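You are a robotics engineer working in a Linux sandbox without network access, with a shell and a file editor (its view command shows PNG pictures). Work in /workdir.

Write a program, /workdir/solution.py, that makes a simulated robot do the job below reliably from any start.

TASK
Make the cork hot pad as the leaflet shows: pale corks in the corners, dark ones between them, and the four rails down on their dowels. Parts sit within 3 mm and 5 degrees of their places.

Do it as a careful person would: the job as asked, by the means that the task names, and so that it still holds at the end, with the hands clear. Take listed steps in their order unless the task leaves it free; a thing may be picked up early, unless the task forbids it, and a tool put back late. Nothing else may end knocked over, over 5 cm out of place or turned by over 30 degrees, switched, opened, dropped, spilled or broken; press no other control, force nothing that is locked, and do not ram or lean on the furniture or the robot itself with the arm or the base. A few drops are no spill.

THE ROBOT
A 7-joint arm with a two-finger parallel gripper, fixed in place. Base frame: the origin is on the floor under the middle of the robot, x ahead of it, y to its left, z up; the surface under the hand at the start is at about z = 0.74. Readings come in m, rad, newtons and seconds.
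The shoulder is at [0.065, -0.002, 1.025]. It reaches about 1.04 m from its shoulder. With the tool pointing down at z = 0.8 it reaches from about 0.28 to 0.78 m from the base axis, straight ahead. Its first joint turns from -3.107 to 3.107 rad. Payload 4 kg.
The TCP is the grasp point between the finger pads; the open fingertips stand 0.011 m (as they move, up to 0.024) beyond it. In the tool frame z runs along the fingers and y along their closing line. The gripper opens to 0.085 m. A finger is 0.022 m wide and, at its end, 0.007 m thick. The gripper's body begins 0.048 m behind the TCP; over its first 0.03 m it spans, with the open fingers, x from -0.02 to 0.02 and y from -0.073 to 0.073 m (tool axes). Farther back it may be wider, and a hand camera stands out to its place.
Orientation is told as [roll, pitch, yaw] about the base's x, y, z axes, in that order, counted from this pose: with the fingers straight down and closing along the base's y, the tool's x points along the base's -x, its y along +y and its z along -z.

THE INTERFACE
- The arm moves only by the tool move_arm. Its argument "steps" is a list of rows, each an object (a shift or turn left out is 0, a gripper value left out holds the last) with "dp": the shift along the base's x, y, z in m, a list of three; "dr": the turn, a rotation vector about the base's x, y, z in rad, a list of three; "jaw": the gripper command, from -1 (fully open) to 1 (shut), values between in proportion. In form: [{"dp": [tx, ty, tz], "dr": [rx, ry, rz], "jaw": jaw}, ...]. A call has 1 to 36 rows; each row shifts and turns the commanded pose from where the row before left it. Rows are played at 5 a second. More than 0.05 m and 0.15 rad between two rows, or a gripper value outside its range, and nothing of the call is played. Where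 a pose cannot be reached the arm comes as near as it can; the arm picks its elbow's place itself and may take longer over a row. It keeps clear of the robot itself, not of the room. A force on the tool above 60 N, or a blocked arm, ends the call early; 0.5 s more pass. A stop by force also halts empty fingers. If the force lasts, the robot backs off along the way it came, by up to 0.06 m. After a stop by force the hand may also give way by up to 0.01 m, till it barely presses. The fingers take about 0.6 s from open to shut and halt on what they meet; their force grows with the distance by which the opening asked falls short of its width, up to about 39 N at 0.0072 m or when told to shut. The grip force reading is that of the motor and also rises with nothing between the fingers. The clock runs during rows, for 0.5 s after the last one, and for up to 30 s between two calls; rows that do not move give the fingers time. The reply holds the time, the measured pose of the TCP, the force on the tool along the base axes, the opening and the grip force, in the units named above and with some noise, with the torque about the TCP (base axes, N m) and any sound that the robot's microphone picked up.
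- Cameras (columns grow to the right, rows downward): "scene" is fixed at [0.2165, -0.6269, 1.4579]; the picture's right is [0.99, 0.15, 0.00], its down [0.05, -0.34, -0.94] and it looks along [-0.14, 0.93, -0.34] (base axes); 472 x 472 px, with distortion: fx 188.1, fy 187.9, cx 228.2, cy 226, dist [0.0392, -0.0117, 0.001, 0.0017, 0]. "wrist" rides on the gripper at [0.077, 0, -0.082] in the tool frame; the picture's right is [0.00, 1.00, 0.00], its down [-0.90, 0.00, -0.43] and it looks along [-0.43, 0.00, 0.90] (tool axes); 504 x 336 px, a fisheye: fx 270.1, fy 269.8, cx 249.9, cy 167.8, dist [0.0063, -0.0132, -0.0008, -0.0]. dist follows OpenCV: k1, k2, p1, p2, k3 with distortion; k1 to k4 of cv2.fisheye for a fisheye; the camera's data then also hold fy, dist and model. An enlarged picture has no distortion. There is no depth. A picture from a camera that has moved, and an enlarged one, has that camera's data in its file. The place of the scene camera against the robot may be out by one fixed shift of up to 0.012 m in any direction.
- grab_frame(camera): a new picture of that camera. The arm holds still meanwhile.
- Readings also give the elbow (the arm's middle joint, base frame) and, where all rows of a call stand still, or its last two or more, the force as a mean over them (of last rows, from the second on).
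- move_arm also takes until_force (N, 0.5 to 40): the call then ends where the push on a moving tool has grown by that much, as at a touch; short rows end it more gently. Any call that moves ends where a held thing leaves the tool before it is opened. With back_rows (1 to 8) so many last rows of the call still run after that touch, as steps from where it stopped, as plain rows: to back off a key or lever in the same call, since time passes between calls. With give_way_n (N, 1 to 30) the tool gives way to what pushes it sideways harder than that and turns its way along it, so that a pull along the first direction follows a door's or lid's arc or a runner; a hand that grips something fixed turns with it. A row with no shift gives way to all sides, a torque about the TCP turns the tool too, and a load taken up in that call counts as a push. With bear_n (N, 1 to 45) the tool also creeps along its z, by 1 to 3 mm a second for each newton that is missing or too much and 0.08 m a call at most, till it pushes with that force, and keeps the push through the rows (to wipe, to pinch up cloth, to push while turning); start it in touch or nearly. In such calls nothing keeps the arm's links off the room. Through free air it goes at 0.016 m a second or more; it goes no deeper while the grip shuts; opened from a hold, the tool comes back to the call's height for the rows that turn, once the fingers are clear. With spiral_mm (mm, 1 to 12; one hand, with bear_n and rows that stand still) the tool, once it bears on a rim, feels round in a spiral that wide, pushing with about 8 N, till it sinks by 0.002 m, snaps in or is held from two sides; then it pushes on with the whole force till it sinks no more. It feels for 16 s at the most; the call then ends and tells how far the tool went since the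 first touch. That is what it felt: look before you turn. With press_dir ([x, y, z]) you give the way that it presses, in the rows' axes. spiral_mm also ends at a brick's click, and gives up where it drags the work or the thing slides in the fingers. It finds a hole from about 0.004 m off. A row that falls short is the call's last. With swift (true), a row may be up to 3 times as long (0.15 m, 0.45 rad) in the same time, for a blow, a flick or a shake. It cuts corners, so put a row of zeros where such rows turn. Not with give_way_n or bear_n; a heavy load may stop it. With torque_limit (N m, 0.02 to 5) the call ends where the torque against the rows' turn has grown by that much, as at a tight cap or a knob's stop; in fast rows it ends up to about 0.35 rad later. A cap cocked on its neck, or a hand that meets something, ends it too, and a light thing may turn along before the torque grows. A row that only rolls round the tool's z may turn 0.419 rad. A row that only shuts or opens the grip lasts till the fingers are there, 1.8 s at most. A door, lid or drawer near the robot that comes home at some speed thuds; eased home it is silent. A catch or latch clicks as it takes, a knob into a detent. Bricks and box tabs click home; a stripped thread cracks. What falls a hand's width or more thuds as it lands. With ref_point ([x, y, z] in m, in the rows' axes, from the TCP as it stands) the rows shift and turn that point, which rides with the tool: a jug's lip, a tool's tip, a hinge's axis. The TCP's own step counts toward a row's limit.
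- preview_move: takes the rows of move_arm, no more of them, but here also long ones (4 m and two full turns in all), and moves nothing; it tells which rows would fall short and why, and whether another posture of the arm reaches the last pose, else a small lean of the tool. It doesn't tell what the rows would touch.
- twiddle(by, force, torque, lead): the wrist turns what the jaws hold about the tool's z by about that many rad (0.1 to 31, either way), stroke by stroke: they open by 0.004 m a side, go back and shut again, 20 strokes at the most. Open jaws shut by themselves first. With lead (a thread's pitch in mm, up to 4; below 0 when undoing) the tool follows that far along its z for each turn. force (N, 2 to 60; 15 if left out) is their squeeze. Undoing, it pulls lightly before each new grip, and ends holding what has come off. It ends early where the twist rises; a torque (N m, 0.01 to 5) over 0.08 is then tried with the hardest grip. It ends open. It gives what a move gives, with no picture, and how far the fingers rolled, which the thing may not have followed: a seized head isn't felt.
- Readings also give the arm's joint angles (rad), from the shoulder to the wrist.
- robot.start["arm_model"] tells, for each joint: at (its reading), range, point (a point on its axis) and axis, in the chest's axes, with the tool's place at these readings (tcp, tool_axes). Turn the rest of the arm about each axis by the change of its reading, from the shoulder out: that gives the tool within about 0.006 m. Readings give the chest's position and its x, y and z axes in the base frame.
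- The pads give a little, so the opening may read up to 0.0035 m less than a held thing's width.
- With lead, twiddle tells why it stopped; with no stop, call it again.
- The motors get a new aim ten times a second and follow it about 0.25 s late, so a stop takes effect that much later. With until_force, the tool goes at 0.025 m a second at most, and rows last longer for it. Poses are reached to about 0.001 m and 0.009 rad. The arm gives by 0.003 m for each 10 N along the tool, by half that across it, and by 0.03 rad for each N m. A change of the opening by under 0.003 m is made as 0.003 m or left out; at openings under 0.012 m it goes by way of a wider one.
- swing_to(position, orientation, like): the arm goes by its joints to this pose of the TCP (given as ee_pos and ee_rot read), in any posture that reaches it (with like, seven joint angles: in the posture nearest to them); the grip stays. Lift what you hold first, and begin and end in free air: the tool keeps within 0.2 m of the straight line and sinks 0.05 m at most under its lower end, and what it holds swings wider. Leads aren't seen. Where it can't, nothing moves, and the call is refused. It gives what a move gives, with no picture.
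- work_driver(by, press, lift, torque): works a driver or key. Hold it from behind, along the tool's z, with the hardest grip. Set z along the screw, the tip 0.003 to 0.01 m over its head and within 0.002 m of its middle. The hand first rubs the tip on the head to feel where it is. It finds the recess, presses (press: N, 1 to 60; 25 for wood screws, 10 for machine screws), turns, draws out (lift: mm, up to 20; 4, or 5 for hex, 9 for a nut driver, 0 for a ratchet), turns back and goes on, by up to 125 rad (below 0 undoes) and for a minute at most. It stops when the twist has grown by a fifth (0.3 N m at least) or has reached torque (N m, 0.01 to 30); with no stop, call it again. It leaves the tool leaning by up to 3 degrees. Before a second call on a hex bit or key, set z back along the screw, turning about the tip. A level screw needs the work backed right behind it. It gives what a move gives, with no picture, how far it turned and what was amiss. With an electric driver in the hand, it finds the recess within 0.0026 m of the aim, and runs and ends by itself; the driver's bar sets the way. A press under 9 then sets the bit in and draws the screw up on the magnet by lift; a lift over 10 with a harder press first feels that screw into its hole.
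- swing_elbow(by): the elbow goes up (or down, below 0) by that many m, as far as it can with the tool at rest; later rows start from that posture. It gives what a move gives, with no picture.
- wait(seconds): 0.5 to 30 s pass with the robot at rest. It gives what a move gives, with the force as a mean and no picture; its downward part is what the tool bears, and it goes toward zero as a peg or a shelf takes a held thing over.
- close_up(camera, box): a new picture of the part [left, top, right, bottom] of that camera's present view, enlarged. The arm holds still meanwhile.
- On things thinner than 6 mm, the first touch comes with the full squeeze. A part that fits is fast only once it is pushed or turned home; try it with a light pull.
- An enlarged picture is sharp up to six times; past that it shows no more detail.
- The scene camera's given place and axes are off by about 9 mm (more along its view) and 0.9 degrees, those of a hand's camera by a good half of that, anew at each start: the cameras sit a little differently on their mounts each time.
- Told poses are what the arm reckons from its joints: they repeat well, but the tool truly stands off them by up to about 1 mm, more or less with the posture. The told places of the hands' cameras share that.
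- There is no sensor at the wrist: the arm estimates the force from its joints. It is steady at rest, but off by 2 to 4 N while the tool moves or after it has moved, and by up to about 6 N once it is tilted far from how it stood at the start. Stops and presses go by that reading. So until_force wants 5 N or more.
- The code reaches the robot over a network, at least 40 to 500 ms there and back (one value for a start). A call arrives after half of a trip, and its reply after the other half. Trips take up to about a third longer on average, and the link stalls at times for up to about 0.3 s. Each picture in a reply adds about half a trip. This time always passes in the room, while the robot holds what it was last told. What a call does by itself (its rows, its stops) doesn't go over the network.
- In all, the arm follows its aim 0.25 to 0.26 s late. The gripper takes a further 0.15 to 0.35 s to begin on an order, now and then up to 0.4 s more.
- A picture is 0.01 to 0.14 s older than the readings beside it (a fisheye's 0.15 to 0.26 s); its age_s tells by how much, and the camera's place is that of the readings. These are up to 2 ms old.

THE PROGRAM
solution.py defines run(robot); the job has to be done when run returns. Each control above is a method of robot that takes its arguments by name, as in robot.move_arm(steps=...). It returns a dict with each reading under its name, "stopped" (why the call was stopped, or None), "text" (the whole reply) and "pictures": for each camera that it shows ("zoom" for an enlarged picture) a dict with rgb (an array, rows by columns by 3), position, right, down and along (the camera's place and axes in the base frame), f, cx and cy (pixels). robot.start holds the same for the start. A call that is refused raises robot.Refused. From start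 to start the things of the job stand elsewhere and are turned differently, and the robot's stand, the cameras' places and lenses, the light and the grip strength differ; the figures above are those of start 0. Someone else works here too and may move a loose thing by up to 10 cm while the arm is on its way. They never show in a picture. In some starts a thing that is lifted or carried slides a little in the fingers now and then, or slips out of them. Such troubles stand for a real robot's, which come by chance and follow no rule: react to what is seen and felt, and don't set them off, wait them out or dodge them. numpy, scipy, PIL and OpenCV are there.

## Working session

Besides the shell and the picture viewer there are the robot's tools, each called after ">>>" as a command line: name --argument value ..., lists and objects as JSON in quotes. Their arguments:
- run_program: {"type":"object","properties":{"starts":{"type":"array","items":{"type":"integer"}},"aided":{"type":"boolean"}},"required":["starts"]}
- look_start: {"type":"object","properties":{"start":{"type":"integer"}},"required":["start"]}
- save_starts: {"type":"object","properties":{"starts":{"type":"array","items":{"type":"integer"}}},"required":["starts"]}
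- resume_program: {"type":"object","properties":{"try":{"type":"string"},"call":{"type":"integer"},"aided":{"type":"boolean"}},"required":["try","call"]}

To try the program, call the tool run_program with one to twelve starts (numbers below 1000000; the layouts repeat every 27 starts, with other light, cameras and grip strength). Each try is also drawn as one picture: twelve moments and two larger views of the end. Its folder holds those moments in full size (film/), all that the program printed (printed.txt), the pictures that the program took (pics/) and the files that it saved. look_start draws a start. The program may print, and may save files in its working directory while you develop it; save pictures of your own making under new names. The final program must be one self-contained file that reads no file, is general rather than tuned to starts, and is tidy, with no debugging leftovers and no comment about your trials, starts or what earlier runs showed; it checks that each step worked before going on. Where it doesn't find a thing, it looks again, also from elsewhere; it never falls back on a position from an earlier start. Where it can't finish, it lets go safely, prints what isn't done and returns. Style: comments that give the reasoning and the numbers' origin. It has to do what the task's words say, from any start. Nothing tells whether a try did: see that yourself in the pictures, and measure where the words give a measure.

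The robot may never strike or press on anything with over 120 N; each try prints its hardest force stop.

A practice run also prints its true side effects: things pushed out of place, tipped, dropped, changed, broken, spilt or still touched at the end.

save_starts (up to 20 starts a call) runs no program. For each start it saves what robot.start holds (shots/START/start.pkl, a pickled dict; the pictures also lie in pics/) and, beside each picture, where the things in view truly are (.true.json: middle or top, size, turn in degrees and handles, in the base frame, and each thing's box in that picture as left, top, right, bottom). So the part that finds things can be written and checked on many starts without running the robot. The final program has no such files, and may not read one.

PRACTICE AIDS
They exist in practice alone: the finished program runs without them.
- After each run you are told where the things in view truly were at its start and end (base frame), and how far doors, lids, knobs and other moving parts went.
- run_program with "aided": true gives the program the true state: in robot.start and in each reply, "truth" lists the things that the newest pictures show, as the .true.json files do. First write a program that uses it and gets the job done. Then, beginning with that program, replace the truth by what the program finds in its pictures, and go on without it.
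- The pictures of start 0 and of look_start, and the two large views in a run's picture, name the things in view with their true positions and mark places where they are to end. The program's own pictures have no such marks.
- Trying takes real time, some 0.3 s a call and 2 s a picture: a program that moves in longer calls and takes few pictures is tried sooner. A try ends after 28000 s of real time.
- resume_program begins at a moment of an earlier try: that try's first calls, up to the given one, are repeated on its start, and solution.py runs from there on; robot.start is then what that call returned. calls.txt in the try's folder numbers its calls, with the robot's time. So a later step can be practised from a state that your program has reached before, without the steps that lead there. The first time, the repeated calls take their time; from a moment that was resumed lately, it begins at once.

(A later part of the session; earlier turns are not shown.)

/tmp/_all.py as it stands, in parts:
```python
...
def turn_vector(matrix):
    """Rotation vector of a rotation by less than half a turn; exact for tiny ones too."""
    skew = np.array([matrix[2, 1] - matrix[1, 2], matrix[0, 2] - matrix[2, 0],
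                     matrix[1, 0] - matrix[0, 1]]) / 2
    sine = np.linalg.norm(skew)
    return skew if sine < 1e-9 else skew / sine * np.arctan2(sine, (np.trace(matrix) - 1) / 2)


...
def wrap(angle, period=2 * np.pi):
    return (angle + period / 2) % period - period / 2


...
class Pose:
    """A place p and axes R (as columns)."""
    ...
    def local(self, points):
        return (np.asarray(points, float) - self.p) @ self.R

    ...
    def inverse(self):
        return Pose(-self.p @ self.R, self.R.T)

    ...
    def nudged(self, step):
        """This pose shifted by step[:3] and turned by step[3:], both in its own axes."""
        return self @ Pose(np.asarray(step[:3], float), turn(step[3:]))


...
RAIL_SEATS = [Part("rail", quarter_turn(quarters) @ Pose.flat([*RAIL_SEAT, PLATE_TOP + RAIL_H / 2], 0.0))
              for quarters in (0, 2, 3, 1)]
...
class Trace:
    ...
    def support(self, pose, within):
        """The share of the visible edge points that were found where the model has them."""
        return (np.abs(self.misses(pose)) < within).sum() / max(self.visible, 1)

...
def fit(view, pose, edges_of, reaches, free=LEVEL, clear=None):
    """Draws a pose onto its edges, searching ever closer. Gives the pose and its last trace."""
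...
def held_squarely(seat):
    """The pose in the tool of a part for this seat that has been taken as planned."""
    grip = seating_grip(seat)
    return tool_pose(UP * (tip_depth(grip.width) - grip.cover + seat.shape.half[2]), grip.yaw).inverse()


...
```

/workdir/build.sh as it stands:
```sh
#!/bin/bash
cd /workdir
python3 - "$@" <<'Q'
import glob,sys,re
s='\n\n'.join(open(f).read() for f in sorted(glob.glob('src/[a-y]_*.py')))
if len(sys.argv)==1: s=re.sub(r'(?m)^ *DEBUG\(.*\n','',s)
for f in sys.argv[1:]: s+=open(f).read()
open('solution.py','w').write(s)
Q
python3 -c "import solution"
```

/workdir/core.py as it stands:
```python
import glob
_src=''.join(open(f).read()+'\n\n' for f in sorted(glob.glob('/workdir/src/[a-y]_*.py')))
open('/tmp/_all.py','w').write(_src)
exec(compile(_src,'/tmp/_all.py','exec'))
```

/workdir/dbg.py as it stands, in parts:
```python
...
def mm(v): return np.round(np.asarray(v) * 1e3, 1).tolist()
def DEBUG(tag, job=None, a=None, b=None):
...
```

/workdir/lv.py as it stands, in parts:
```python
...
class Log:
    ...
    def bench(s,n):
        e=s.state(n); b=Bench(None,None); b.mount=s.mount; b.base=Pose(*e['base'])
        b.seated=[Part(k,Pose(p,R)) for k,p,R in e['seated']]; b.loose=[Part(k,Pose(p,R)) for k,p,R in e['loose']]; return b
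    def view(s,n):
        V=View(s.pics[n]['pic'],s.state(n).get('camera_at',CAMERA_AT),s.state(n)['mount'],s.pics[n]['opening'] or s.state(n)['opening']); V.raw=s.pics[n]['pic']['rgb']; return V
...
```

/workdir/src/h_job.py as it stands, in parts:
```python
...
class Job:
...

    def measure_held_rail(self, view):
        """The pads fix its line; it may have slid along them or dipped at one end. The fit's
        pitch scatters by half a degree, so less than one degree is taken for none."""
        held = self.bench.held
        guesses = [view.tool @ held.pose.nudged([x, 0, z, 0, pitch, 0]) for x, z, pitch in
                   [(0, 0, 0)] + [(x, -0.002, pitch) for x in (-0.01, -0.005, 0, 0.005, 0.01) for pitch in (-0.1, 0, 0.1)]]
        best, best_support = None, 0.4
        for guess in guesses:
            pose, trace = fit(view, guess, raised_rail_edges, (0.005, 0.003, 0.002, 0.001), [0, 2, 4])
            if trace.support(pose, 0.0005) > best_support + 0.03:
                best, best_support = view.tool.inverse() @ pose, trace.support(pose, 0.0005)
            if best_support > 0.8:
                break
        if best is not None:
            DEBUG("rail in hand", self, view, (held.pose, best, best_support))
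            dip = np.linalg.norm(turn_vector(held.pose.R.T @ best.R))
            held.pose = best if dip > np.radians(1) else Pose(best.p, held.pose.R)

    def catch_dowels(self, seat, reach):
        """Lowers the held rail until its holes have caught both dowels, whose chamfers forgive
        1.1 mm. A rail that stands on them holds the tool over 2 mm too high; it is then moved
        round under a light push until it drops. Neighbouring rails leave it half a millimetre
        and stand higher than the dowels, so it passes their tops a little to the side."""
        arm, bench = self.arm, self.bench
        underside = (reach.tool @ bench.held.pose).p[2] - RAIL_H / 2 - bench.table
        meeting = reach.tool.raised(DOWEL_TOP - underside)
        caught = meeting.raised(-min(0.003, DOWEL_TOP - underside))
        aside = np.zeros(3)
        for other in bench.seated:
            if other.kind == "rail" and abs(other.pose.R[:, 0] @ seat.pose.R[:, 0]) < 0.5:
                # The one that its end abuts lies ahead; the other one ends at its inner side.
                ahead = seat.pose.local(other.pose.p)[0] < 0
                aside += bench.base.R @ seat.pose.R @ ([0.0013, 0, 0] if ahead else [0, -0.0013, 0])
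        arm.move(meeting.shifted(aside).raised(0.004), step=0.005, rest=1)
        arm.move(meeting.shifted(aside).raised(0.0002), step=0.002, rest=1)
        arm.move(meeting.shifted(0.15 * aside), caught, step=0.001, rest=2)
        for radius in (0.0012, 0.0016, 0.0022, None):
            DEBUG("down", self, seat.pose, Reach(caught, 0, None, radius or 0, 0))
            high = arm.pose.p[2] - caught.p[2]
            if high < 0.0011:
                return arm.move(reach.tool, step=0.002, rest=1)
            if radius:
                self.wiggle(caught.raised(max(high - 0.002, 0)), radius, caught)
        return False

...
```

View /workdir/v/m.png

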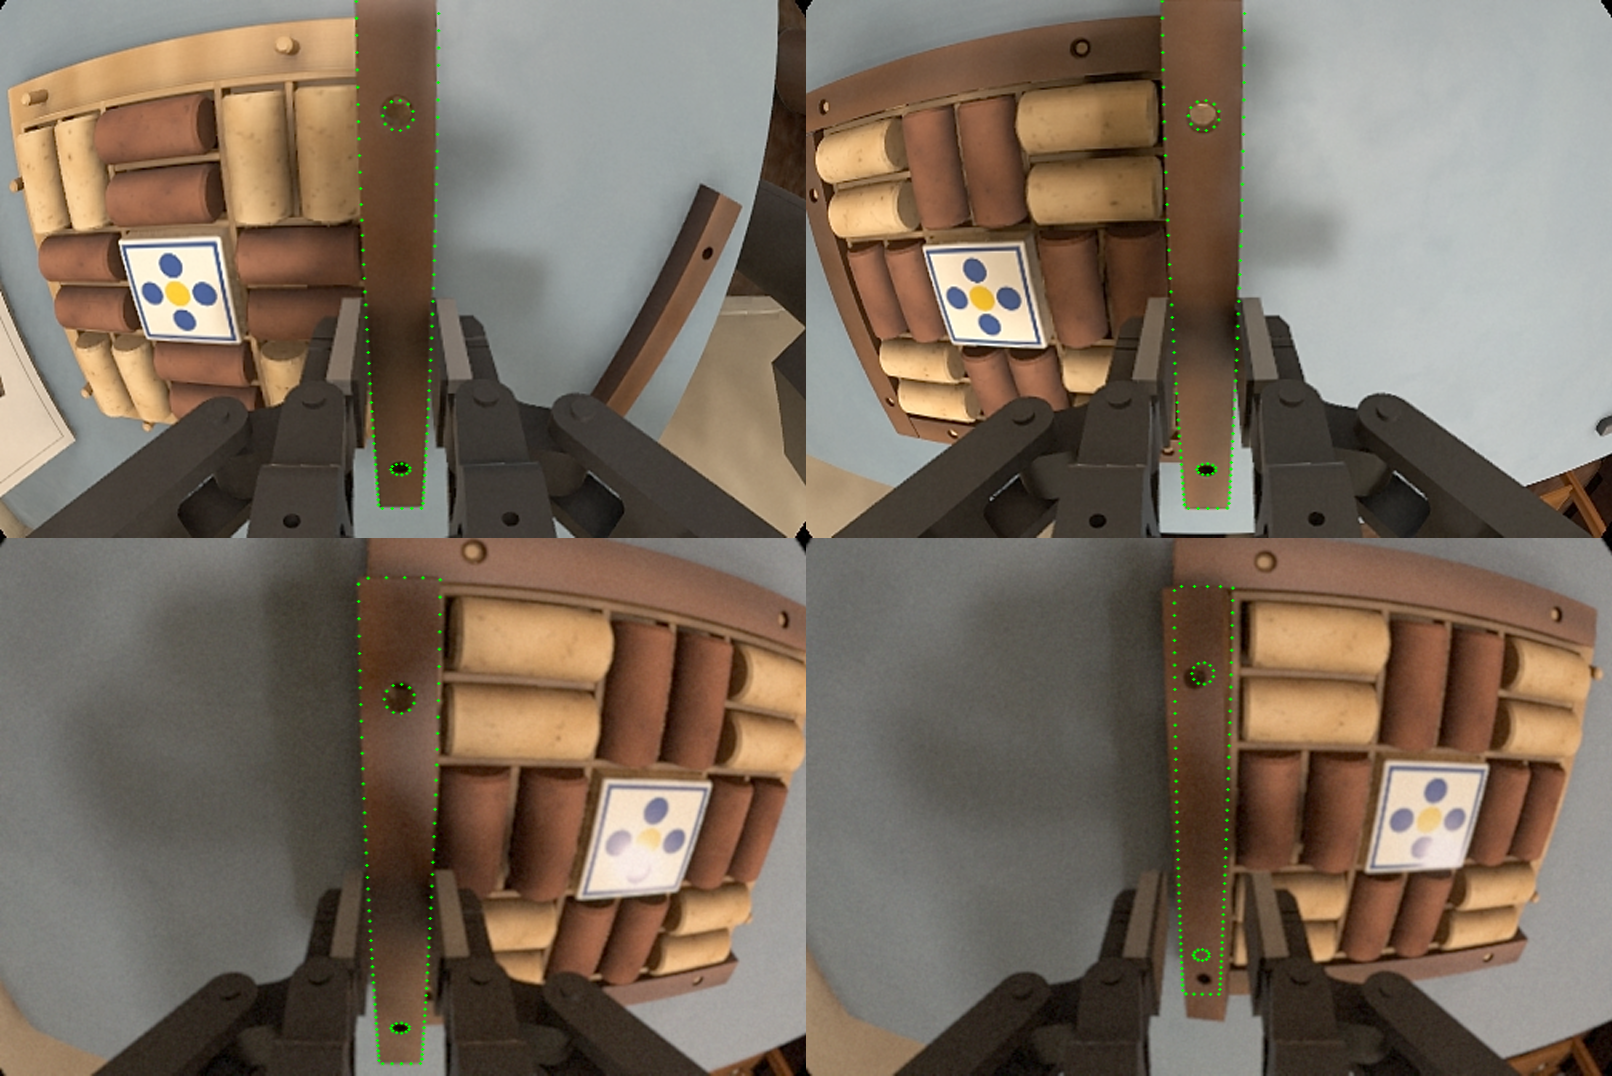

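```bash
cd /workdir && cat > t19.py <<'E'
from lv import *
H=held_squarely(RAIL_SEATS[0])
for run in ('015_start6','015_start15','013_start3'):
    L=Log(run)
    for n in sorted({e['n'] for e in L.L if e['tag']=='rail in hand'}):
        V=L.view(n); out=[]
        for free in ([0],[0,2,4]):
            g=V.tool@H
            p,t=fit(V,g,raised_rail_edges,(.003,.002,.001),free); d=g.inverse()@p
            out+= [mm(d.p[[0,2]]),round(np.degrees(turn_vector(d.R))[1],1),round(t.support(p,.0005),2),round(t.support(p,.0003),2),'|']
        # wrong hypotheses: what support is left if the truth were 3 mm lower / 3 deg tilted
        for st in ([0,0,.003,0,0,0],[0,0,0,0,.05,0],[0,0,0,0,-.05,0],[.003,0,0,0,0,0]):
            g=V.tool@H.nudged(st); p,t=fit(V,g,raised_rail_edges,(.003,.002,.001),[0]); out.append(round(t.support(p,.0005),2))
        print(run,n,*out, mm((V.tool@H).local(p.p))[0])
E
python3 t19.py | sed 's/np.float64//g'
```

```text
015_start6 261 [-1.1, 0.0] 0.0 0.89 0.53 | [-0.3, -1.7] -0.9 0.71 0.61 | 0.39 0.41 0.44 0.89 -1.1
015_start6 263 [-1.1, 0.0] 0.0 0.81 0.55 | [-0.2, -1.8] -1.0 0.71 0.64 | 0.32 0.43 0.47 0.81 -1.1
015_start6 291 [0.4, 0.0] 0.0 0.75 0.65 | [0.4, -0.5] -0.4 0.74 0.62 | 0.72 0.54 0.55 0.76 0.4
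015_start6 293 [0.2, 0.0] 0.0 0.73 0.61 | [0.1, -0.5] -0.5 0.73 0.61 | 0.59 0.44 0.54 0.73 0.2
015_start6 314 [0.5, 0.0] 0.0 0.65 0.57 | [0.2, 0.8] 0.5 0.67 0.61 | 0.44 0.37 0.33 0.65 0.5
015_start6 316 [0.4, 0.0] 0.0 0.5 0.41 | [0.3, 0.1] 0.0 0.52 0.41 | 0.26 0.25 0.26 0.5 0.4
015_start6 346 [0.7, 0.0] 0.0 0.67 0.45 | [1.8, -2.0] -1.0 0.66 0.62 | 0.19 0.3 0.37 0.67 0.7
015_start6 348 [0.7, 0.0] 0.0 0.7 0.52 | [1.4, -1.8] -1.1 0.68 0.63 | 0.34 0.37 0.49 0.7 0.7
015_start15 253 [0.0, 0.0] 0.0 0.8 0.61 | [0.0, -0.3] 0.0 0.78 0.63 | 0.51 0.62 0.53 0.79 0.0
015_start15 255 [0.0, 0.0] 0.0 0.74 0.59 | [0.1, -0.4] -0.0 0.72 0.58 | 0.42 0.53 0.46 0.74 0.0
015_start15 282 [0.8, 0.0] 0.0 0.72 0.52 | [0.9, -0.6] -0.1 0.71 0.58 | 0.42 0.49 0.52 0.73 0.8
015_start15 284 [0.7, 0.0] 0.0 0.75 0.52 | [0.9, -0.6] -0.1 0.75 0.54 | 0.42 0.52 0.53 0.76 0.7
015_start15 304 [-0.2, 0.0] 0.0 0.68 0.57 | [-0.4, 0.6] 0.3 0.69 0.59 | 0.42 0.49 0.38 0.69 -0.3
015_start15 306 [-0.3, -0.0] 0.0 0.54 0.39 | [-0.5, 0.6] 0.2 0.55 0.4 | 0.25 0.31 0.28 0.54 -0.3
015_start15 361 [0.2, 0.0] 0.0 0.47 0.36 | [0.3, -0.4] 0.1 0.51 0.42 | 0.32 0.41 0.31 0.47 0.2
015_start15 363 [0.2, -0.0] 0.0 0.47 0.37 | [0.3, -0.3] 0.1 0.49 0.41 | 0.32 0.4 0.28 0.47 0.2
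013_start3 247 [1.1, 0.0] 0.0 0.83 0.72 | [-0.2, 1.1] 0.1 0.88 0.82 | 0.81 0.57 0.68 0.83 1.0
013_start3 249 [1.0, -0.0] 0.0 0.68 0.6 | [-0.2, 1.1] 0.1 0.73 0.65 | 0.64 0.45 0.57 0.68 1.0
013_start3 267 [0.8, 0.0] 0.0 0.92 0.81 | [-0.1, 0.9] 0.2 0.94 0.88 | 0.79 0.69 0.62 0.92 0.8
013_start3 269 [0.7, 0.0] 0.0 0.84 0.71 | [0.0, 1.2] 0.5 0.95 0.79 | 0.78 0.66 0.55 0.83 0.7
013_start3 288 [-0.3, 0.0] 0.0 0.81 0.72 | [-0.8, 0.9] 0.4 0.83 0.74 | 0.67 0.5 0.5 0.8 -0.3
013_start3 290 [-0.3, 0.0] 0.0 0.63 0.6 | [-0.6, 0.8] 0.4 0.64 0.56 | 0.46 0.36 0.44 0.63 -0.3
013_start3 319 [1.2, 0.0] 0.0 0.73 0.63 | [0.6, 0.5] 0.0 0.75 0.66 | 0.68 0.42 0.58 0.73 1.2
013_start3 321 [1.1, -0.0] 0.0 0.55 0.47 | [0.6, 0.4] -0.0 0.56 0.53 | 0.53 0.34 0.44 0.55 1.1
013_start3 328 [0.8, 0.0] 0.0 0.69 0.62 | [0.6, 0.5] 0.4 0.69 0.65 | 0.6 0.45 0.52 0.69 0.8
013_start3 330 [0.7, 0.0] 0.0 0.58 0.53 | [0.6, 0.4] 0.3 0.56 0.53 | 0.5 0.37 0.43 0.58 0.7
```

```bash
cd /workdir && python3 - <<'P'
f='src/h_job.py'; a=open(f).read(); i=a.index('    def measure_held_rail(self, view):'); j=a.index('    def catch_dowels(')
a=a[:i]+'''    def measure_held_rail(self, view):
        """The pads fix its line, but it may have slid along them, sunk, or dipped at one end. The
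        last two scatter by 2 mm and a degree, so they only count if they fit clearly better."""
        held = self.bench.held

        def fitted(step, free):
            pose, trace = fit(view, view.tool @ held.pose.nudged(step), raised_rail_edges, (0.004, 0.002, 0.001), free)
            return trace.support(pose, 0.0005) - 0.06 * len(free), view.tool.inverse() @ pose

        fits = [fitted(np.zeros(6), [0])]
        if fits[0][0] < 0.7:
            fits += [fitted([x, 0, -0.002, 0, pitch, 0], [0, 2, 4]) for x in (-0.008, 0, 0.008) for pitch in (-0.1, 0, 0.1)]
        score, pose = max(fits, key=lambda found: found[0])
        DEBUG("rail in hand", self, view, (held.pose, pose, score))
        if score > 0.3:
            held.pose = pose

'''+a[j:]
open(f,'w').write(a)
P
./build.sh dbg.py; cat > sm.sh <<'E'
#!/bin/bash
# short summary of unusual lines
for d in runs/$1*; do echo "== $d $(tail -1 $d/calls.txt)"; awk '
/ lost | take failed|sound|Traceback|Error|drawn|hover False/ {print substr($0,1,140); next}
/ touched / { if ($4>1.2||$4<-1.2) print substr($0,1,60); next}
/ stop / { if ($0 !~ /changed by as much/) print substr($0,1,170); next}
/ down / { if ($0 ~ /18.0\] tip/) {r++} else {gsub(/[\[\],]/,""); if ($14>1.5) print} ; next}
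/ rail in hand / {s=$0; gsub(/[\[\],]/,""); if ($6*$6>2.2||$8*$8>0.1) print s; next}
/ shifted / {sh++}
END {print "rail downs",r,"shifts",sh}' $d/log.txt; done
E
chmod +x sm.sh; ./sm.sh 015
```

```text
== runs/015_start15 410 656.8 s move_arm
273 t426.7 drawn (0.017, 0.16) [0.5, 109.8, 80.0] 50.4
282 t441.6 rail in hand [-0.9, -0.0, -0.6] [ 0.    0.08 -0.  ] 0.7
304 t476.5 rail in hand [0.4, 0.0, 0.6] [-0.   -0.29 -0.  ] 0.71
318 t499.7 touched 12.4 12 F [ 1.4 -1.1  2.2]
323 t508.7 touched 6.5 15 F [ 1.74 -1.32 -0.45]
361 t576.5 rail in hand [-0.3, 0.0, -0.4] [ 0.   -0.15 -0.  ] 0.5
rail downs 7 shifts 1
== runs/015_start6 387 616.3 s move_arm
261 t416.8 rail in hand [-0.3, 0.0, -1.6] [-0.   -0.92 -0.  ] 0.7
282 t450.8 drawn (0.057, 0.25) [0.5, 109.4, 79.2] 50.3
291 t465.1 rail in hand [-0.4, 0.0, -0.4] [0.   0.38 0.  ] 0.77
314 t499.7 rail in hand [-0.2, 0.0, 0.8] [-0.   -0.45  0.  ] 0.67
316 t501.6 rail in hand [-0.1, 0.0, -0.5] [ 0.   -0.12 -0.  ] 0.52
346 t552.1 rail in hand [-1.8, 0.0, -2.0] [-0.    1.02  0.  ] 0.66
rail downs 6 shifts 1
```

>>> run_program --starts '[54,55,59,61,62,63,64,65]'

```text
start 54: the program ran to its end; ended at 246 s after 163 calls; force stops 0; side effects: none; picture: runs/016_start54/film.png
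truly, at the start (base frame, m): hot pad base middle [0.488, 0.484, 0.754], turned -46.0 degrees; frame rail middle [0.386, 0.347, 0.748], turned -42.0 degrees; frame rail middle [0.348, 0.308, 0.748], turned 146.0 degrees; frame rail middle [0.174, 0.683, 0.748], turned 68.0 degrees; frame rail middle [0.638, 0.128, 0.748], turned -137.0 degrees; pale wine cork middle [0.648, 0.285, 0.751], turned -95.0 degrees; pale wine cork middle [0.3, 0.545, 0.751], turned -101.0 degrees; pale wine cork middle [0.369, 0.728, 0.751], turned 72.0 degrees; pale wine cork middle [0.442, 0.213, 0.751], turned -20.0 degrees; pale wine cork middle [0.27, 0.601, 0.751], turned -29.0 degrees; pale wine cork middle [0.219, 0.444, 0.751], turned -65.0 degrees; pale wine cork middle [0.382, 0.655, 0.751], turned -44.0 degrees; pale wine cork middle [0.53, 0.297, 0.751], turned -52.0 degrees; dark wine cork middle [0.674, 0.356, 0.751], turned -45.0 degrees; dark wine cork middle [0.363, 0.572, 0.751], turned 138.0 degrees; dark wine cork middle [0.228, 0.566, 0.751], turned -10.0 degrees
truly, at the end (base frame, m): hot pad base middle [0.487, 0.484, 0.754], turned -46.0 degrees; frame rail middle [0.386, 0.347, 0.748], turned -42.0 degrees; frame rail middle [0.348, 0.308, 0.748], turned 146.0 degrees; frame rail middle [0.174, 0.683, 0.748], turned 68.0 degrees; frame rail middle [0.638, 0.128, 0.748], turned -137.0 degrees; pale wine cork middle [0.551, 0.475, 0.761], turned -46.0 degrees; pale wine cork middle [0.497, 0.567, 0.761], turned 134.0 degrees; pale wine cork middle [0.495, 0.42, 0.761], turned -46.0 degrees; pale wine cork middle [0.423, 0.495, 0.761], turned -46.0 degrees; pale wine cork middle [0.404, 0.477, 0.761], turned -46.0 degrees; pale wine cork middle [0.479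, 0.549, 0.761], turned -46.0 degrees; pale wine cork middle [0.569, 0.492, 0.761], turned -45.0 degrees; dark wine cork middle [0.674, 0.356, 0.751], turned -45.0 degrees; dark wine cork middle [0.363, 0.572, 0.751], turned 138.0 degrees; dark wine cork middle [0.228, 0.566, 0.751], turned -10.0 degrees; dark wine cork middle [0.569, 0.185, 0.751], turned -73.0 degrees
Not finished: no pale cork could be found and taken. Still missing: 8 x dark cork, 1 x pale cork, 4 x rail

start 55: the program ran to its end; ended at 747 s after 381 calls; force stops 0; side effects: none; picture: runs/016_start55/film.png
truly, at the start (base frame, m): hot pad base middle [0.448, 0.522, 0.754], turned -48.0 degrees; frame rail middle [0.328, 0.41, 0.748], turned -48.0 degrees; frame rail middle [0.356, 0.313, 0.748], turned -46.0 degrees; frame rail middle [0.188, 0.738, 0.748], turned 18.0 degrees; frame rail middle [0.723, 0.297, 0.748], turned 39.0 degrees; pale wine cork middle [0.623, 0.459, 0.751], turned 133.0 degrees; pale wine cork middle [0.276, 0.581, 0.751], turned -67.0 degrees; pale wine cork middle [0.403, 0.754, 0.751], turned -47.0 degrees; pale wine cork middle [0.474, 0.22, 0.751], turned -86.0 degrees; pale wine cork middle [0.211, 0.618, 0.751], turned -58.0 degrees; pale wine cork middle [0.193, 0.496, 0.751], turned -46.0 degrees; pale wine cork middle [0.364, 0.702, 0.751], turned -53.0 degrees; pale wine cork middle [0.506, 0.339, 0.751], turned -58.0 degrees; dark wine cork middle [0.681, 0.405, 0.751], turned -21.0 degrees; dark wine cork middle [0.245, 0.529, 0.751], turned -35.0 degrees; dark wine cork middle [0.118, 0.572, 0.751], turned -85.0 degrees
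truly, at the end (base frame, m): hot pad base middle [0.428, 0.503, 0.754], turned -47.0 degrees; frame rail middle [0.37, 0.437, 0.758], turned -47.0 degrees; frame rail middle [0.362, 0.562, 0.758], turned 43.0 degrees; frame rail middle [0.188, 0.738, 0.748], turned 18.0 degrees; frame rail middle [0.488, 0.57, 0.758], turned -47.0 degrees; pale wine cork middle [0.509, 0.509, 0.761], turned 133.0 degrees; pale wine cork middle [0.441, 0.583, 0.761], turned 133.0 degrees; pale wine cork middle [0.417, 0.421, 0.761], turned -47.0 degrees; pale wine cork middle [0.491, 0.492, 0.761], turned -47.0 degrees; pale wine cork middle [0.423, 0.566, 0.761], turned -48.0 degrees; pale wine cork middle [0.365, 0.516, 0.761], turned -48.0 degrees; pale wine cork middle [0.436, 0.438, 0.761], turned 133.0 degrees; pale wine cork middle [0.345, 0.499, 0.761], turned -47.0 degrees; dark wine cork middle [0.473, 0.456, 0.761], turned 43.0 degrees; dark wine cork middle [0.403, 0.533, 0.761], turned 42.0 degrees; dark wine cork middle [0.456, 0.475, 0.761], turned -137.0 degrees
Not finished: no rail could be found and taken. Still missing: 1 x rail

start 59: the program ran to its end; ended at 670 s after 411 calls; force stops 0; side effects: none; picture: runs/016_start59/film.png
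truly, at the start (base frame, m): hot pad base middle [0.496, 0.382, 0.754], turned -44.0 degrees; frame rail middle [0.392, 0.293, 0.748], turned -37.0 degrees; frame rail middle [0.335, 0.239, 0.748], turned -50.0 degrees; frame rail middle [0.187, 0.526, 0.748], turned 35.0 degrees; frame rail middle [0.767, 0.105, 0.748], turned 29.0 degrees; pale wine cork middle [0.68, 0.166, 0.751], turned -65.0 degrees; pale wine cork middle [0.335, 0.433, 0.751], turned -70.0 degrees; pale wine cork middle [0.373, 0.623, 0.751], turned -40.0 degrees; pale wine cork middle [0.433, 0.128, 0.751], turned -39.0 degrees; pale wine cork middle [0.262, 0.498, 0.751], turned -14.0 degrees; pale wine cork middle [0.296, 0.39, 0.751], turned -11.0 degrees; pale wine cork middle [0.421, 0.534, 0.751], turned -24.0 degrees; pale wine cork middle [0.575, 0.203, 0.751], turned -60.0 degrees; dark wine cork middle [0.767, 0.292, 0.751], turned -46.0 degrees; dark wine cork middle [0.369, 0.498, 0.751], turned -26.0 degrees; dark wine cork middle [0.178, 0.436, 0.751], turned -129.0 degrees
truly, at the end (base frame, m): hot pad base middle [0.495, 0.381, 0.754], turned -44.0 degrees; frame rail middle [0.44, 0.311, 0.758], turned -44.0 degrees; frame rail middle [0.565, 0.325, 0.758], turned 46.0 degrees; frame rail middle [0.551, 0.45, 0.758], turned -44.0 degrees; frame rail middle [0.426, 0.436, 0.758], turned 46.0 degrees; pale wine cork middle [0.56, 0.371, 0.761], turned -44.0 degrees; pale wine cork middle [0.485, 0.444, 0.761], turned -44.0 degrees; pale wine cork middle [0.488, 0.298, 0.761], turned -44.0 degrees; pale wine cork middle [0.506, 0.316, 0.761], turned -44.0 degrees; pale wine cork middle [0.414, 0.371, 0.761], turned -44.0 degrees; pale wine cork middle [0.431, 0.389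, 0.761], turned -44.0 degrees; pale wine cork middle [0.503, 0.463, 0.761], turned -44.0 degrees; pale wine cork middle [0.578, 0.39, 0.761], turned -44.0 degrees; dark wine cork middle [0.522, 0.353, 0.761], turned -134.0 degrees; dark wine cork middle [0.467, 0.407, 0.761], turned 46.0 degrees; dark wine cork middle [0.522, 0.427, 0.761], turned -134.0 degrees
The hot pad is assembled.

start 61: the program ran to its end; ended at 268 s after 178 calls; force stops 0; side effects: none; picture: runs/016_start61/film.png
truly, at the start (base frame, m): hot pad base middle [0.528, 0.463, 0.754], turned -43.0 degrees; frame rail middle [0.427, 0.366, 0.748], turned -38.0 degrees; frame rail middle [0.363, 0.28, 0.748], turned -63.0 degrees; frame rail middle [0.173, 0.576, 0.748], turned 23.0 degrees; frame rail middle [0.677, 0.126, 0.748], turned 24.0 degrees; pale wine cork middle [0.696, 0.432, 0.751], turned -45.0 degrees; pale wine cork middle [0.366, 0.513, 0.751], turned -43.0 degrees; pale wine cork middle [0.417, 0.702, 0.751], turned -30.0 degrees; pale wine cork middle [0.489, 0.164, 0.751], turned -11.0 degrees; pale wine cork middle [0.299, 0.549, 0.751], turned -156.0 degrees; pale wine cork middle [0.269, 0.414, 0.751], turned -41.0 degrees; pale wine cork middle [0.442, 0.632, 0.751], turned -54.0 degrees; pale wine cork middle [0.587, 0.278, 0.751], turned -63.0 degrees; dark wine cork middle [0.74, 0.307, 0.751], turned -32.0 degrees; dark wine cork middle [0.397, 0.565, 0.751], turned -68.0 degrees; dark wine cork middle [0.2, 0.418, 0.751], turned -52.0 degrees
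truly, at the end (base frame, m): hot pad base middle [0.528, 0.462, 0.754], turned -43.0 degrees; frame rail middle [0.427, 0.366, 0.748], turned -38.0 degrees; frame rail middle [0.363, 0.28, 0.748], turned -63.0 degrees; frame rail middle [0.173, 0.576, 0.748], turned 23.0 degrees; frame rail middle [0.677, 0.126, 0.748], turned 24.0 degrees; pale wine cork middle [0.616, 0.32, 0.751], turned -45.0 degrees; pale wine cork middle [0.534, 0.544, 0.761], turned -43.0 degrees; pale wine cork middle [0.317, 0.585, 0.751], turned -30.0 degrees; pale wine cork middle [0.54, 0.124, 0.751], turned -11.0 degrees; pale wine cork middle [0.447, 0.45, 0.761], turned 137.0 degrees; pale wine cork middle [0.464, 0.469, 0.761], turned -43.0 degrees; pale wine cork middle [0.516, 0.525, 0.761], turned -43.0 degrees; pale wine cork middle [0.61, 0.475, 0.761], turned -43.0 degrees; dark wine cork middle [0.74, 0.307, 0.751], turned -32.0 degrees; dark wine cork middle [0.397, 0.565, 0.751], turned -68.0 degrees; dark wine cork middle [0.2, 0.418, 0.751], turned -52.0 degrees
Not finished: a pale cork would not go into its place. Still missing: 8 x dark cork, 4 x pale cork, 4 x rail

start 62: the program ran to its end; ended at 579 s after 298 calls; force stops 0; side effects: none; picture: runs/016_start62/film.png
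truly, at the start (base frame, m): hot pad base middle [0.424, 0.439, 0.754], turned -37.0 degrees; frame rail middle [0.313, 0.341, 0.748], turned -39.0 degrees; frame rail middle [0.299, 0.278, 0.748], turned -51.0 degrees; frame rail middle [0.171, 0.624, 0.748], turned 34.0 degrees; frame rail middle [0.739, 0.254, 0.748], turned 75.0 degrees; pale wine cork middle [0.605, 0.258, 0.751], turned -48.0 degrees; pale wine cork middle [0.268, 0.493, 0.751], turned -49.0 degrees; pale wine cork middle [0.314, 0.714, 0.751], turned -31.0 degrees; pale wine cork middle [0.474, 0.134, 0.751], turned -44.0 degrees; pale wine cork middle [0.201, 0.561, 0.751], turned 88.0 degrees; pale wine cork middle [0.229, 0.466, 0.751], turned -36.0 degrees; pale wine cork middle [0.369, 0.661, 0.751], turned 37.0 degrees; pale wine cork middle [0.503, 0.278, 0.751], turned -53.0 degrees; dark wine cork middle [0.7, 0.38, 0.751], turned -124.0 degrees; dark wine cork middle [0.296, 0.537, 0.751], turned -34.0 degrees; dark wine cork middle [0.144, 0.411, 0.751], turned -41.0 degrees
truly, at the end (base frame, m): hot pad base middle [0.424, 0.439, 0.754], turned -38.0 degrees; frame rail middle [0.313, 0.341, 0.748], turned -39.0 degrees; frame rail middle [0.299, 0.278, 0.748], turned -51.0 degrees; frame rail middle [0.171, 0.624, 0.748], turned 34.0 degrees; frame rail middle [0.739, 0.254, 0.748], turned 75.0 degrees; pale wine cork middle [0.503, 0.458, 0.761], turned -38.0 degrees; pale wine cork middle [0.422, 0.521, 0.761], turned 142.0 degrees; pale wine cork middle [0.314, 0.714, 0.751], turned -31.0 degrees; pale wine cork middle [0.488, 0.438, 0.761], turned -37.0 degrees; pale wine cork middle [0.343, 0.419, 0.761], turned 142.0 degrees; pale wine cork middle [0.407, 0.501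, 0.761], turned -38.0 degrees; pale wine cork middle [0.441, 0.377, 0.761], turned 142.0 degrees; pale wine cork middle [0.359, 0.439, 0.761], turned -38.0 degrees; dark wine cork middle [0.296, 0.537, 0.751], turned -34.0 degrees; dark wine cork middle [0.144, 0.411, 0.751], turned -41.0 degrees; dark wine cork middle [0.296, 0.653, 0.751], turned 158.0 degrees
Not finished: no pale cork could be found and taken. Still missing: 8 x dark cork, 1 x pale cork, 4 x rail

start 63: the program ran to its end; ended at 693 s after 374 calls; force stops 0; side effects: none; picture: runs/016_start63/film.png
truly, at the start (base frame, m): hot pad base middle [0.459, 0.362, 0.754], turned -42.0 degrees; frame rail middle [0.347, 0.261, 0.748], turned -39.0 degrees; frame rail middle [0.301, 0.201, 0.748], turned -62.0 degrees; frame rail middle [0.195, 0.644, 0.748], turned 31.0 degrees; frame rail middle [0.657, 0.12, 0.748], turned 45.0 degrees; pale wine cork middle [0.599, 0.193, 0.751], turned -80.0 degrees; pale wine cork middle [0.28, 0.435, 0.751], turned -38.0 degrees; pale wine cork middle [0.314, 0.628, 0.751], turned -20.0 degrees; pale wine cork middle [0.4, 0.076, 0.751], turned -51.0 degrees; pale wine cork middle [0.224, 0.478, 0.751], turned 108.0 degrees; pale wine cork middle [0.218, 0.3, 0.751], turned -55.0 degrees; pale wine cork middle [0.376, 0.517, 0.751], turned -176.0 degrees; pale wine cork middle [0.51, 0.171, 0.751], turned -22.0 degrees; dark wine cork middle [0.686, 0.248, 0.751], turned -17.0 degrees; dark wine cork middle [0.313, 0.472, 0.751], turned -66.0 degrees; dark wine cork middle [0.121, 0.421, 0.751], turned -65.0 degrees
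truly, at the end (base frame, m): hot pad base middle [0.458, 0.362, 0.754], turned -42.0 degrees; frame rail middle [0.53, 0.31, 0.758], turned 48.0 degrees; frame rail middle [0.406, 0.289, 0.758], turned -42.0 degrees; frame rail middle [0.386, 0.414, 0.758], turned 49.0 degrees; frame rail middle [0.51, 0.434, 0.758], turned -42.0 degrees; pale wine cork middle [0.539, 0.376, 0.761], turned -41.0 degrees; pale wine cork middle [0.444, 0.425, 0.761], turned -41.0 degrees; pale wine cork middle [0.453, 0.279, 0.761], turned -42.0 degrees; pale wine cork middle [0.47, 0.299, 0.761], turned -42.0 degrees; pale wine cork middle [0.376, 0.349, 0.761], turned 138.0 degrees; pale wine cork middle [0.393, 0.368, 0.761], turned -42.0 degrees; pale wine cork middle [0.461, 0.444, 0.761], turned 138.0 degrees; pale wine cork middle [0.521, 0.357, 0.761], turned -42.0 degrees; dark wine cork middle [0.501, 0.392, 0.761], turned 48.0 degrees; dark wine cork middle [0.428, 0.387, 0.761], turned -131.0 degrees; dark wine cork middle [0.487, 0.336, 0.761], turned -132.0 degrees
The hot pad is assembled.

start 64: the program ran to its end; ended at 945 s after 592 calls; force stops 4, the hardest at 65 N; side effects: none; picture: runs/016_start64/film.png
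truly, at the start (base frame, m): hot pad base middle [0.494, 0.326, 0.754], turned -42.0 degrees; frame rail middle [0.377, 0.223, 0.748], turned -55.0 degrees; frame rail middle [0.351, 0.143, 0.748], turned -37.0 degrees; frame rail middle [0.218, 0.606, 0.748], turned 32.0 degrees; frame rail middle [0.713, 0.091, 0.748], turned 31.0 degrees; pale wine cork middle [0.696, 0.268, 0.751], turned -92.0 degrees; pale wine cork middle [0.298, 0.397, 0.751], turned -41.0 degrees; pale wine cork middle [0.387, 0.599, 0.751], turned -57.0 degrees; pale wine cork middle [0.508, 0.012, 0.751], turned -31.0 degrees; pale wine cork middle [0.201, 0.336, 0.751], turned -13.0 degrees; pale wine cork middle [0.228, 0.257, 0.751], turned -37.0 degrees; pale wine cork middle [0.432, 0.478, 0.751], turned -52.0 degrees; pale wine cork middle [0.564, 0.162, 0.751], turned -64.0 degrees; dark wine cork middle [0.747, 0.226, 0.751], turned -28.0 degrees; dark wine cork middle [0.347, 0.445, 0.751], turned -36.0 degrees; dark wine cork middle [0.169, 0.405, 0.751], turned -81.0 degrees
truly, at the end (base frame, m): hot pad base middle [0.496, 0.327, 0.754], turned -42.0 degrees; frame rail middle [0.443, 0.255, 0.758], turned -43.0 degrees; frame rail middle [0.548, 0.399, 0.758], turned -43.0 degrees; frame rail middle [0.443, 0.4, 0.773], turned 48.0 degrees; frame rail middle [0.441, 0.399, 0.789], turned 48.0 degrees; pale wine cork middle [0.578, 0.341, 0.761], turned -42.0 degrees; pale wine cork middle [0.482, 0.391, 0.761], turned -42.0 degrees; pale wine cork middle [0.49, 0.244, 0.761], turned -43.0 degrees; pale wine cork middle [0.507, 0.264, 0.761], turned -42.0 degrees; pale wine cork middle [0.412, 0.315, 0.761], turned -42.0 degrees; pale wine cork middle [0.431, 0.334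, 0.761], turned -42.0 degrees; pale wine cork middle [0.5, 0.41, 0.761], turned -43.0 degrees; pale wine cork middle [0.56, 0.322, 0.761], turned -42.0 degrees; dark wine cork middle [0.543, 0.283, 0.761], turned 48.0 degrees; dark wine cork middle [0.468, 0.354, 0.761], turned 48.0 degrees; dark wine cork middle [0.524, 0.301, 0.761], turned -132.0 degrees
Not finished: no rail could be found and taken. Still missing: 2 x rail

start 65: the program ran to its end; ended at 675 s after 426 calls; force stops 0; side effects: none; picture: runs/016_start65/film.png
truly, at the start (base frame, m): hot pad base middle [0.377, 0.47, 0.754], turned -43.0 degrees; frame rail middle [0.323, 0.343, 0.748], turned -46.0 degrees; frame rail middle [0.175, 0.419, 0.748], turned -47.0 degrees; frame rail middle [0.068, 0.625, 0.748], turned 66.0 degrees; frame rail middle [0.672, 0.265, 0.748], turned 59.0 degrees; pale wine cork middle [0.579, 0.295, 0.751], turned -61.0 degrees; pale wine cork middle [0.219, 0.55, 0.751], turned -176.0 degrees; pale wine cork middle [0.353, 0.669, 0.751], turned -41.0 degrees; pale wine cork middle [0.519, 0.182, 0.751], turned -75.0 degrees; pale wine cork middle [0.23, 0.703, 0.751], turned -51.0 degrees; pale wine cork middle [0.176, 0.503, 0.751], turned -33.0 degrees; pale wine cork middle [0.316, 0.646, 0.751], turned -46.0 degrees; pale wine cork middle [0.286, 0.306, 0.751], turned -46.0 degrees; dark wine cork middle [0.661, 0.406, 0.751], turned 88.0 degrees; dark wine cork middle [0.284, 0.591, 0.751], turned -39.0 degrees; dark wine cork middle [0.09, 0.526, 0.751], turned -40.0 degrees
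truly, at the end (base frame, m): hot pad base middle [0.378, 0.469, 0.754], turned -42.0 degrees; frame rail middle [0.45, 0.417, 0.758], turned 48.0 degrees; frame rail middle [0.326, 0.398, 0.758], turned -42.0 degrees; frame rail middle [0.307, 0.522, 0.758], turned 48.0 degrees; frame rail middle [0.431, 0.541, 0.758], turned 138.0 degrees; pale wine cork middle [0.46, 0.481, 0.761], turned -42.0 degrees; pale wine cork middle [0.367, 0.532, 0.761], turned 138.0 degrees; pale wine cork middle [0.443, 0.462, 0.761], turned -42.0 degrees; pale wine cork middle [0.391, 0.405, 0.761], turned -42.0 degrees; pale wine cork middle [0.373, 0.386, 0.761], turned -42.0 degrees; pale wine cork middle [0.314, 0.474, 0.761], turned -42.0 degrees; pale wine cork middle [0.383, 0.551, 0.761], turned -42.0 degrees; pale wine cork middle [0.296, 0.456, 0.761], turned -42.0 degrees; dark wine cork middle [0.426, 0.426, 0.761], turned 48.0 degrees; dark wine cork middle [0.349, 0.496, 0.761], turned 48.0 degrees; dark wine cork middle [0.407, 0.444, 0.761], turned 48.0 degrees
The hot pad is assembled.
```

```bash
cd /workdir; sed -i 's/\$8\*\$8>0.1/$8*$8>0.1/; s/if (\$6\*\$6>2.2||\$8\*\$8>0.1)/if ($6*$6>2.2||$8*$8>0.1)/' sm.sh; ./sm.sh 016 | cut -c1-150 | head -120; for s in 54 55 61 62; do grep surveyed runs/016_start$s/log.txt | sed "s/', '//g" | cut -c1-260; done
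```

```text
== runs/016_start54 163 246.2 s move_arm
48 t76.2 down -52.0 65.0 20.5 tip 23.7 lean 0.01 err 1.1 1.3 1.7 F 0.4 1.8 2.9 open 45.2
rail downs  shifts 
== runs/016_start55 381 746.5 s move_arm
47 t102.1 down -52.0 65.0 20.5 tip 23.7 lean 0.03 err 1.4 1.5 1.7 F -0.6 -0.8  7.2 open 44.9
276 t535.6 drawn (0.027, 0.15) [-0.6, 109.0, 79.9] 49.7
336 t655.8 rail in hand [-0.2, 0.0, 7.0] [ 0.    6.11 -0.  ] 0.38
338 t658.7 rail in hand [-1.8, -0.0, -0.9] [-0.   -3.01 -0.  ] 0.28
rail downs 3 shifts 1
== runs/016_start59 411 670.1 s move_arm
332 t535.3 rail in hand [0.2, -0.0, 1.5] [ 0.  -0.7 -0. ] 0.3
rail downs 5 shifts 1
== runs/016_start61 178 268.3 s move_arm
95 t145.4 stop move_arm stopped in row 10: the held thing left the tool; the commanded pose is now the measured one
96 t145.4 lost None [52.9, 65.4, 82.0] 36.0
106 t158.5 down 52.0 65.0 20.5 tip 44.0 lean 0.04 err 0.4 0.5 22.0 F  1.5 -0.4 -0.5 open 44.8
111 t162.7 down 52.0 65.0 20.5 tip 44.0 lean 0.04 err 0.3 0.1 22.0 F -0.6  0.3 -0.2 open 44.8
126 t187.9 down 52.0 65.0 20.5 tip 41.9 lean 0.04 err -1.1 0.7 19.9 F -0.1  1.5  0.9 open 45.2
131 t192.9 down 52.0 65.0 20.5 tip 41.9 lean 0.04 err -0.1 -0.5 19.9 F 0.5 3.  1.6 open 45.2
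146 t221.8 down 52.0 65.0 20.5 tip 42.8 lean 0.04 err 2.0 0.3 20.8 F  0.   2.1 -0.7 open 44.8
151 t226.1 down 52.0 65.0 20.5 tip 43.1 lean 0.04 err -0.1 0.6 21.1 F -1.3  0.8  2.1 open 44.8
166 t251.9 down 52.0 65.0 20.5 tip 42.8 lean 0.04 err -0.1 0.6 20.8 F  0.2  0.3 -0.8 open 44.8
171 t256.2 down 52.0 65.0 20.5 tip 42.7 lean 0.04 err 0.3 -0.3 20.7 F -0.8  0.1  0.2 open 44.8
rail downs  shifts 4
== runs/016_start62 298 578.5 s move_arm
64 t152.6 down -52.0 65.0 20.5 tip 24.0 lean 0.0 err 0.3 0.5 2.0 F 1.1 1.9 4.6 open 44.8
141 t288.9 stop move_arm stopped in row 4: the held thing left the tool; the commanded pose is now the measured one
142 t288.9 lost None [-177.8, 143.4, 80.5] 35.5
rail downs  shifts 1
== runs/016_start63 374 693.1 s move_arm
257 t474.5 rail in hand [-1.1, -0.0, -1.1] [0.   0.32 0.  ] 0.67
278 t511.7 rail in hand [-0.0, -0.0, -0.5] [ 0.   -0.46 -0.  ] 0.58
rail downs 6 shifts 
== runs/016_start64 592 945.0 s move_arm
190 t288.1 stop move_arm stopped in row 4: the held thing left the tool; the commanded pose is now the measured one
191 t288.1 lost None [181.8, -142.7, 81.9] 36.0
321 t485.4 rail in hand [-6.5, 0.0, 0.8] [-0.   -4.09 -0.  ] 0.36
332 t505.4 hover False [493.6, 326.0, 739.3] -41.74
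350 t527.9 touched 14.8 12 F [ 0.9 -4.1  0.7]
355 t536.1 touched 15.3 15 F [ 0.13 -3.12  4.97]
360 t544.8 touched 14.1 15 F [ 1.55 -2.82  6.04]
364 t549.5 touched 14.9 15 F [ 0.3 -0.4  2.1]
369 t558.5 touched 15.5 30 F [ 0.13 -2.43  6.37]
374 t567.4 touched 14.1 30 F [-1.23 -2.21  6.38]
378 t572.7 touched 14.9 30 F [-0.8 -4.4  2.9]
383 t582.1 touched 15.5 40 F [-1.41 -2.23  6.58]
388 t591.6 touched 14.1 40 F [ 0.26 -1.35  7.22]
392 t597.5 touched 14.8 40 F [-0.6 -3.2  5.2]
422 t651.9 rail in hand [-1.4, 0.0, 7.1] [ 0.   -1.88 -0.  ] 0.3
424 t653.6 rail in hand [0.5, -0.0, 12.2] [ 0.   -6.19  0.  ] 0.26
433 t671.8 rail in hand [-1.4, 0.0, 6.9] [ 0.   -2.05 -0.  ] 0.28
435 t673.5 rail in hand [0.7, 0.0, 12.5] [ 0.   -6.74  0.  ] 0.3
444 t691.7 rail in hand [-1.4, 0.0, 7.0] [ 0.   -2.43  0.  ] 0.28
446 t693.4 rail in hand [-0.8, -0.0, 13.5] [ 0.   -2.57 -0.  ] 0.29
464 t731.7 stop move_arm stopped in row 6: the held thing left the tool; the commanded pose is now the measured one
465 t731.7 lost None [188.4, -17.3, 84.3] 8.0
494 t783.1 rail in hand [-0.9, -0.0, 7.0] [ 0.   -2.12  0.  ] 0.32
496 t784.8 rail in hand [-6.6, 0.0, 5.2] [ 0.   -4.73 -0.  ] 0.26
505 t805.6 rail in hand [-9.7, 0.0, 4.2] [ 0.   -5.58 -0.  ] 0.34
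517 t822.9 touched 30.9 12 F [ 0.5 -3.6  3.6]
522 t831.0 touched 31.4 15 F [ 0.19 -0.98  7.84]
527 t839.4 touched 30.0 15 F [-0.95 -2.59  8.55]
531 t843.9 touched 30.9 15 F [-0.7 -5.   4.6]
536 t852.7 touched 31.5 30 F [-2.22 -3.23  7.72]
540 t858.0 stop move_arm stopped in row 7: the force on the tool passed its limit at 64 N (the readings are from after the stop); the commanded pose i
541 t861.5 touched 29.9 30 F [-1.17 -3.91  8.03]
545 t866.5 touched 30.8 30 F [-1.2 -4.3  6.6]
549 t871.9 stop move_arm stopped in row 10: the force on the tool passed its limit at 65 N (the readings are from after the stop); the commanded pose 
550 t875.5 touched 31.3 40 F [-0.13 -3.66  7.89]
554 t880.6 stop move_arm stopped in row 7: the force on the tool passed its limit at 63 N (the readings are from after the stop); the commanded pose i
555 t884.2 touched 30.0 40 F [-1.06 -3.1   9.89]
559 t889.2 stop move_arm stopped in row 8: the force on the tool passed its limit at 64 N (the readings are from after the stop); the commanded pose i
559 t889.2 touched 30.6 40 F [-1.4 -3.6  7.1]
rail downs 33 shifts 2
== runs/016_start65 426 675.3 s move_arm
275 t432.6 stop move_arm stopped in row 5: the held thing left the tool; the commanded pose is now the measured one
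276 t432.6 lost None [9.6, -88.7, 84.4] 10.1
336 t529.5 stop move_arm stopped in row 4: the held thing left the tool; the commanded pose is now the measured one
337 t529.5 lost None [14.3, -142.2, 84.6] 9.4
rail downs 6 shifts 
38 t59.7 surveyed [76.5, 0.0, -81.5] [0.5, 0.5, 0.1] [3.8, 1.0, 0.1, -12.4, 12.2, 0.1] [486.7, 484.4, 739.9] ['ddddddddpppppppprrrr'] [[-0.3, 147.7], [-433.2, -0.1], [-0.1, -288.9]]
36 t77.2 surveyed [76.9, 0.3, -81.6] [0.8, 0.5, 0.2] [-5.2, -3.5, -10.0, 0.4, 8.7, 3.1] [447.8, 520.8, 739.6] ['ddddddddpppppppprrr'] [[-0.1, 181.6], [-427.6, -0.1], [0.1, -286.7]]
36 t58.7 surveyed [77.3, -0.3, -81.5] [0.6, 0.5, 0.1] [-0.8, -1.8, -2.6, 2.6, -5.7, 5.6] [528.8, 462.1, 739.5] ['ddddddddpppppppprrrr'] [[0.3, 142.3], [-426.4, 0.3], [0.3, -301.1]]
53 t128.1 surveyed [76.7, -0.1, -81.6] [0.3, 0.4, 0.2] [0.6, -1.0, -9.6, -11.5, 6.5, 8.6] [423.5, 439.3, 739.9] ['ddddddddpppppppprrrr'] [[-0.0, 180.3], [-422.6, -0.1], [-0.0, -263.0]]
```

```bash
cd /workdir && tail -12 runs/016_start54/log.txt | cut -c1-200; cat > t20.py <<'E'
from lv import *
import sys
L=Log(sys.argv[1]); last=None
for e in L.L:
    if 'loose' in e and e['n']>=int(sys.argv[2]):
        b=Pose(*e['base']); cur=[(k[0],mm(b.local(p)[:2]),round(np.degrees(wrap(Pose(p,R).yaw-b.yaw,np.pi)))) for k,p,R in e['loose'] if k[0] in sys.argv[3]]
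        if len(cur)!=last: print(e['n'],e['tag'],cur)
        last=len(cur)
print(list(L.pics)[-25:])
E
python3 t20.py 016_start54 100 p; tail -32 runs/016_start54/calls.txt | awk '{printf "%s:%s ",$1,substr($4,1,6)}'
```

```text
111 t162.6 hover True [486.3, 483.9, 739.9] -45.81
111 t162.6 before 0.503 None
113 t165.3 down [52.0, 39.0, 20.5] tip 21.4 lean 0.0 err [-0.3, 0.3, -0.6] F [-0.1  0.5  3.1] open 45.2
116 t168.4 step 0.021 pale
118 t171.0 side (0, 0.0) [0.0, 0.0, 0.0]
121 t177.0 gripped pale [162.5, -221.4, 10.5] w 45.0 lean 0.0 play 10.0 open 44.9 F [-0.65  1.2   1.3 ] err [-0.1, -0.1, -0.8]
124 t181.1 track (212, 0.97, 14.4) ([-0.1, 0.6, 0.0], -0.01)
124 t181.1 hover True [486.6, 484.4, 739.9] -45.83
124 t181.1 before 0.447 None
126 t183.7 down [52.0, -39.0, 20.5] tip 21.4 lean 0.0 err [0.2, -0.4, -0.6] F [-0.8  1.   0. ] open 44.9
129 t187.0 step 0.028 pale
161 t243.1 side (73, 0.99) [0.3, 0.3, 0.0]
100 down [('p', [160.5, -222.9], 25), ('p', [254.2, -23.1], -49), ('p', [-257.6, 87.3], -63)]
111 hover [('p', [161.9, -222.7], 25), ('p', [-257.7, 85.2], -63)]
124 hover [('p', [-257.6, 84.6], -63)]
[92, 98, 103, 105, 111, 116, 118, 124, 129, 131, 133, 135, 137, 139, 141, 143, 145, 147, 149, 151, 153, 155, 157, 159, 161]
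132:move_a 133:grab_f 134:move_a 135:grab_f 136:move_a 137:grab_f 138:move_a 139:grab_f 140:move_a 141:grab_f 142:move_a 143:grab_f 144:move_a 145:grab_f 146:move_a 147:grab_f 148:move_a 149:grab_f 150:move_a 151:grab_f 152:move_a 153:grab_f 154:move_a 155:grab_f 156:move_a 157:grab_f 158:move_a 159:grab_f 160:move_a 161:grab_f 162:move_a 163:move_a 
```

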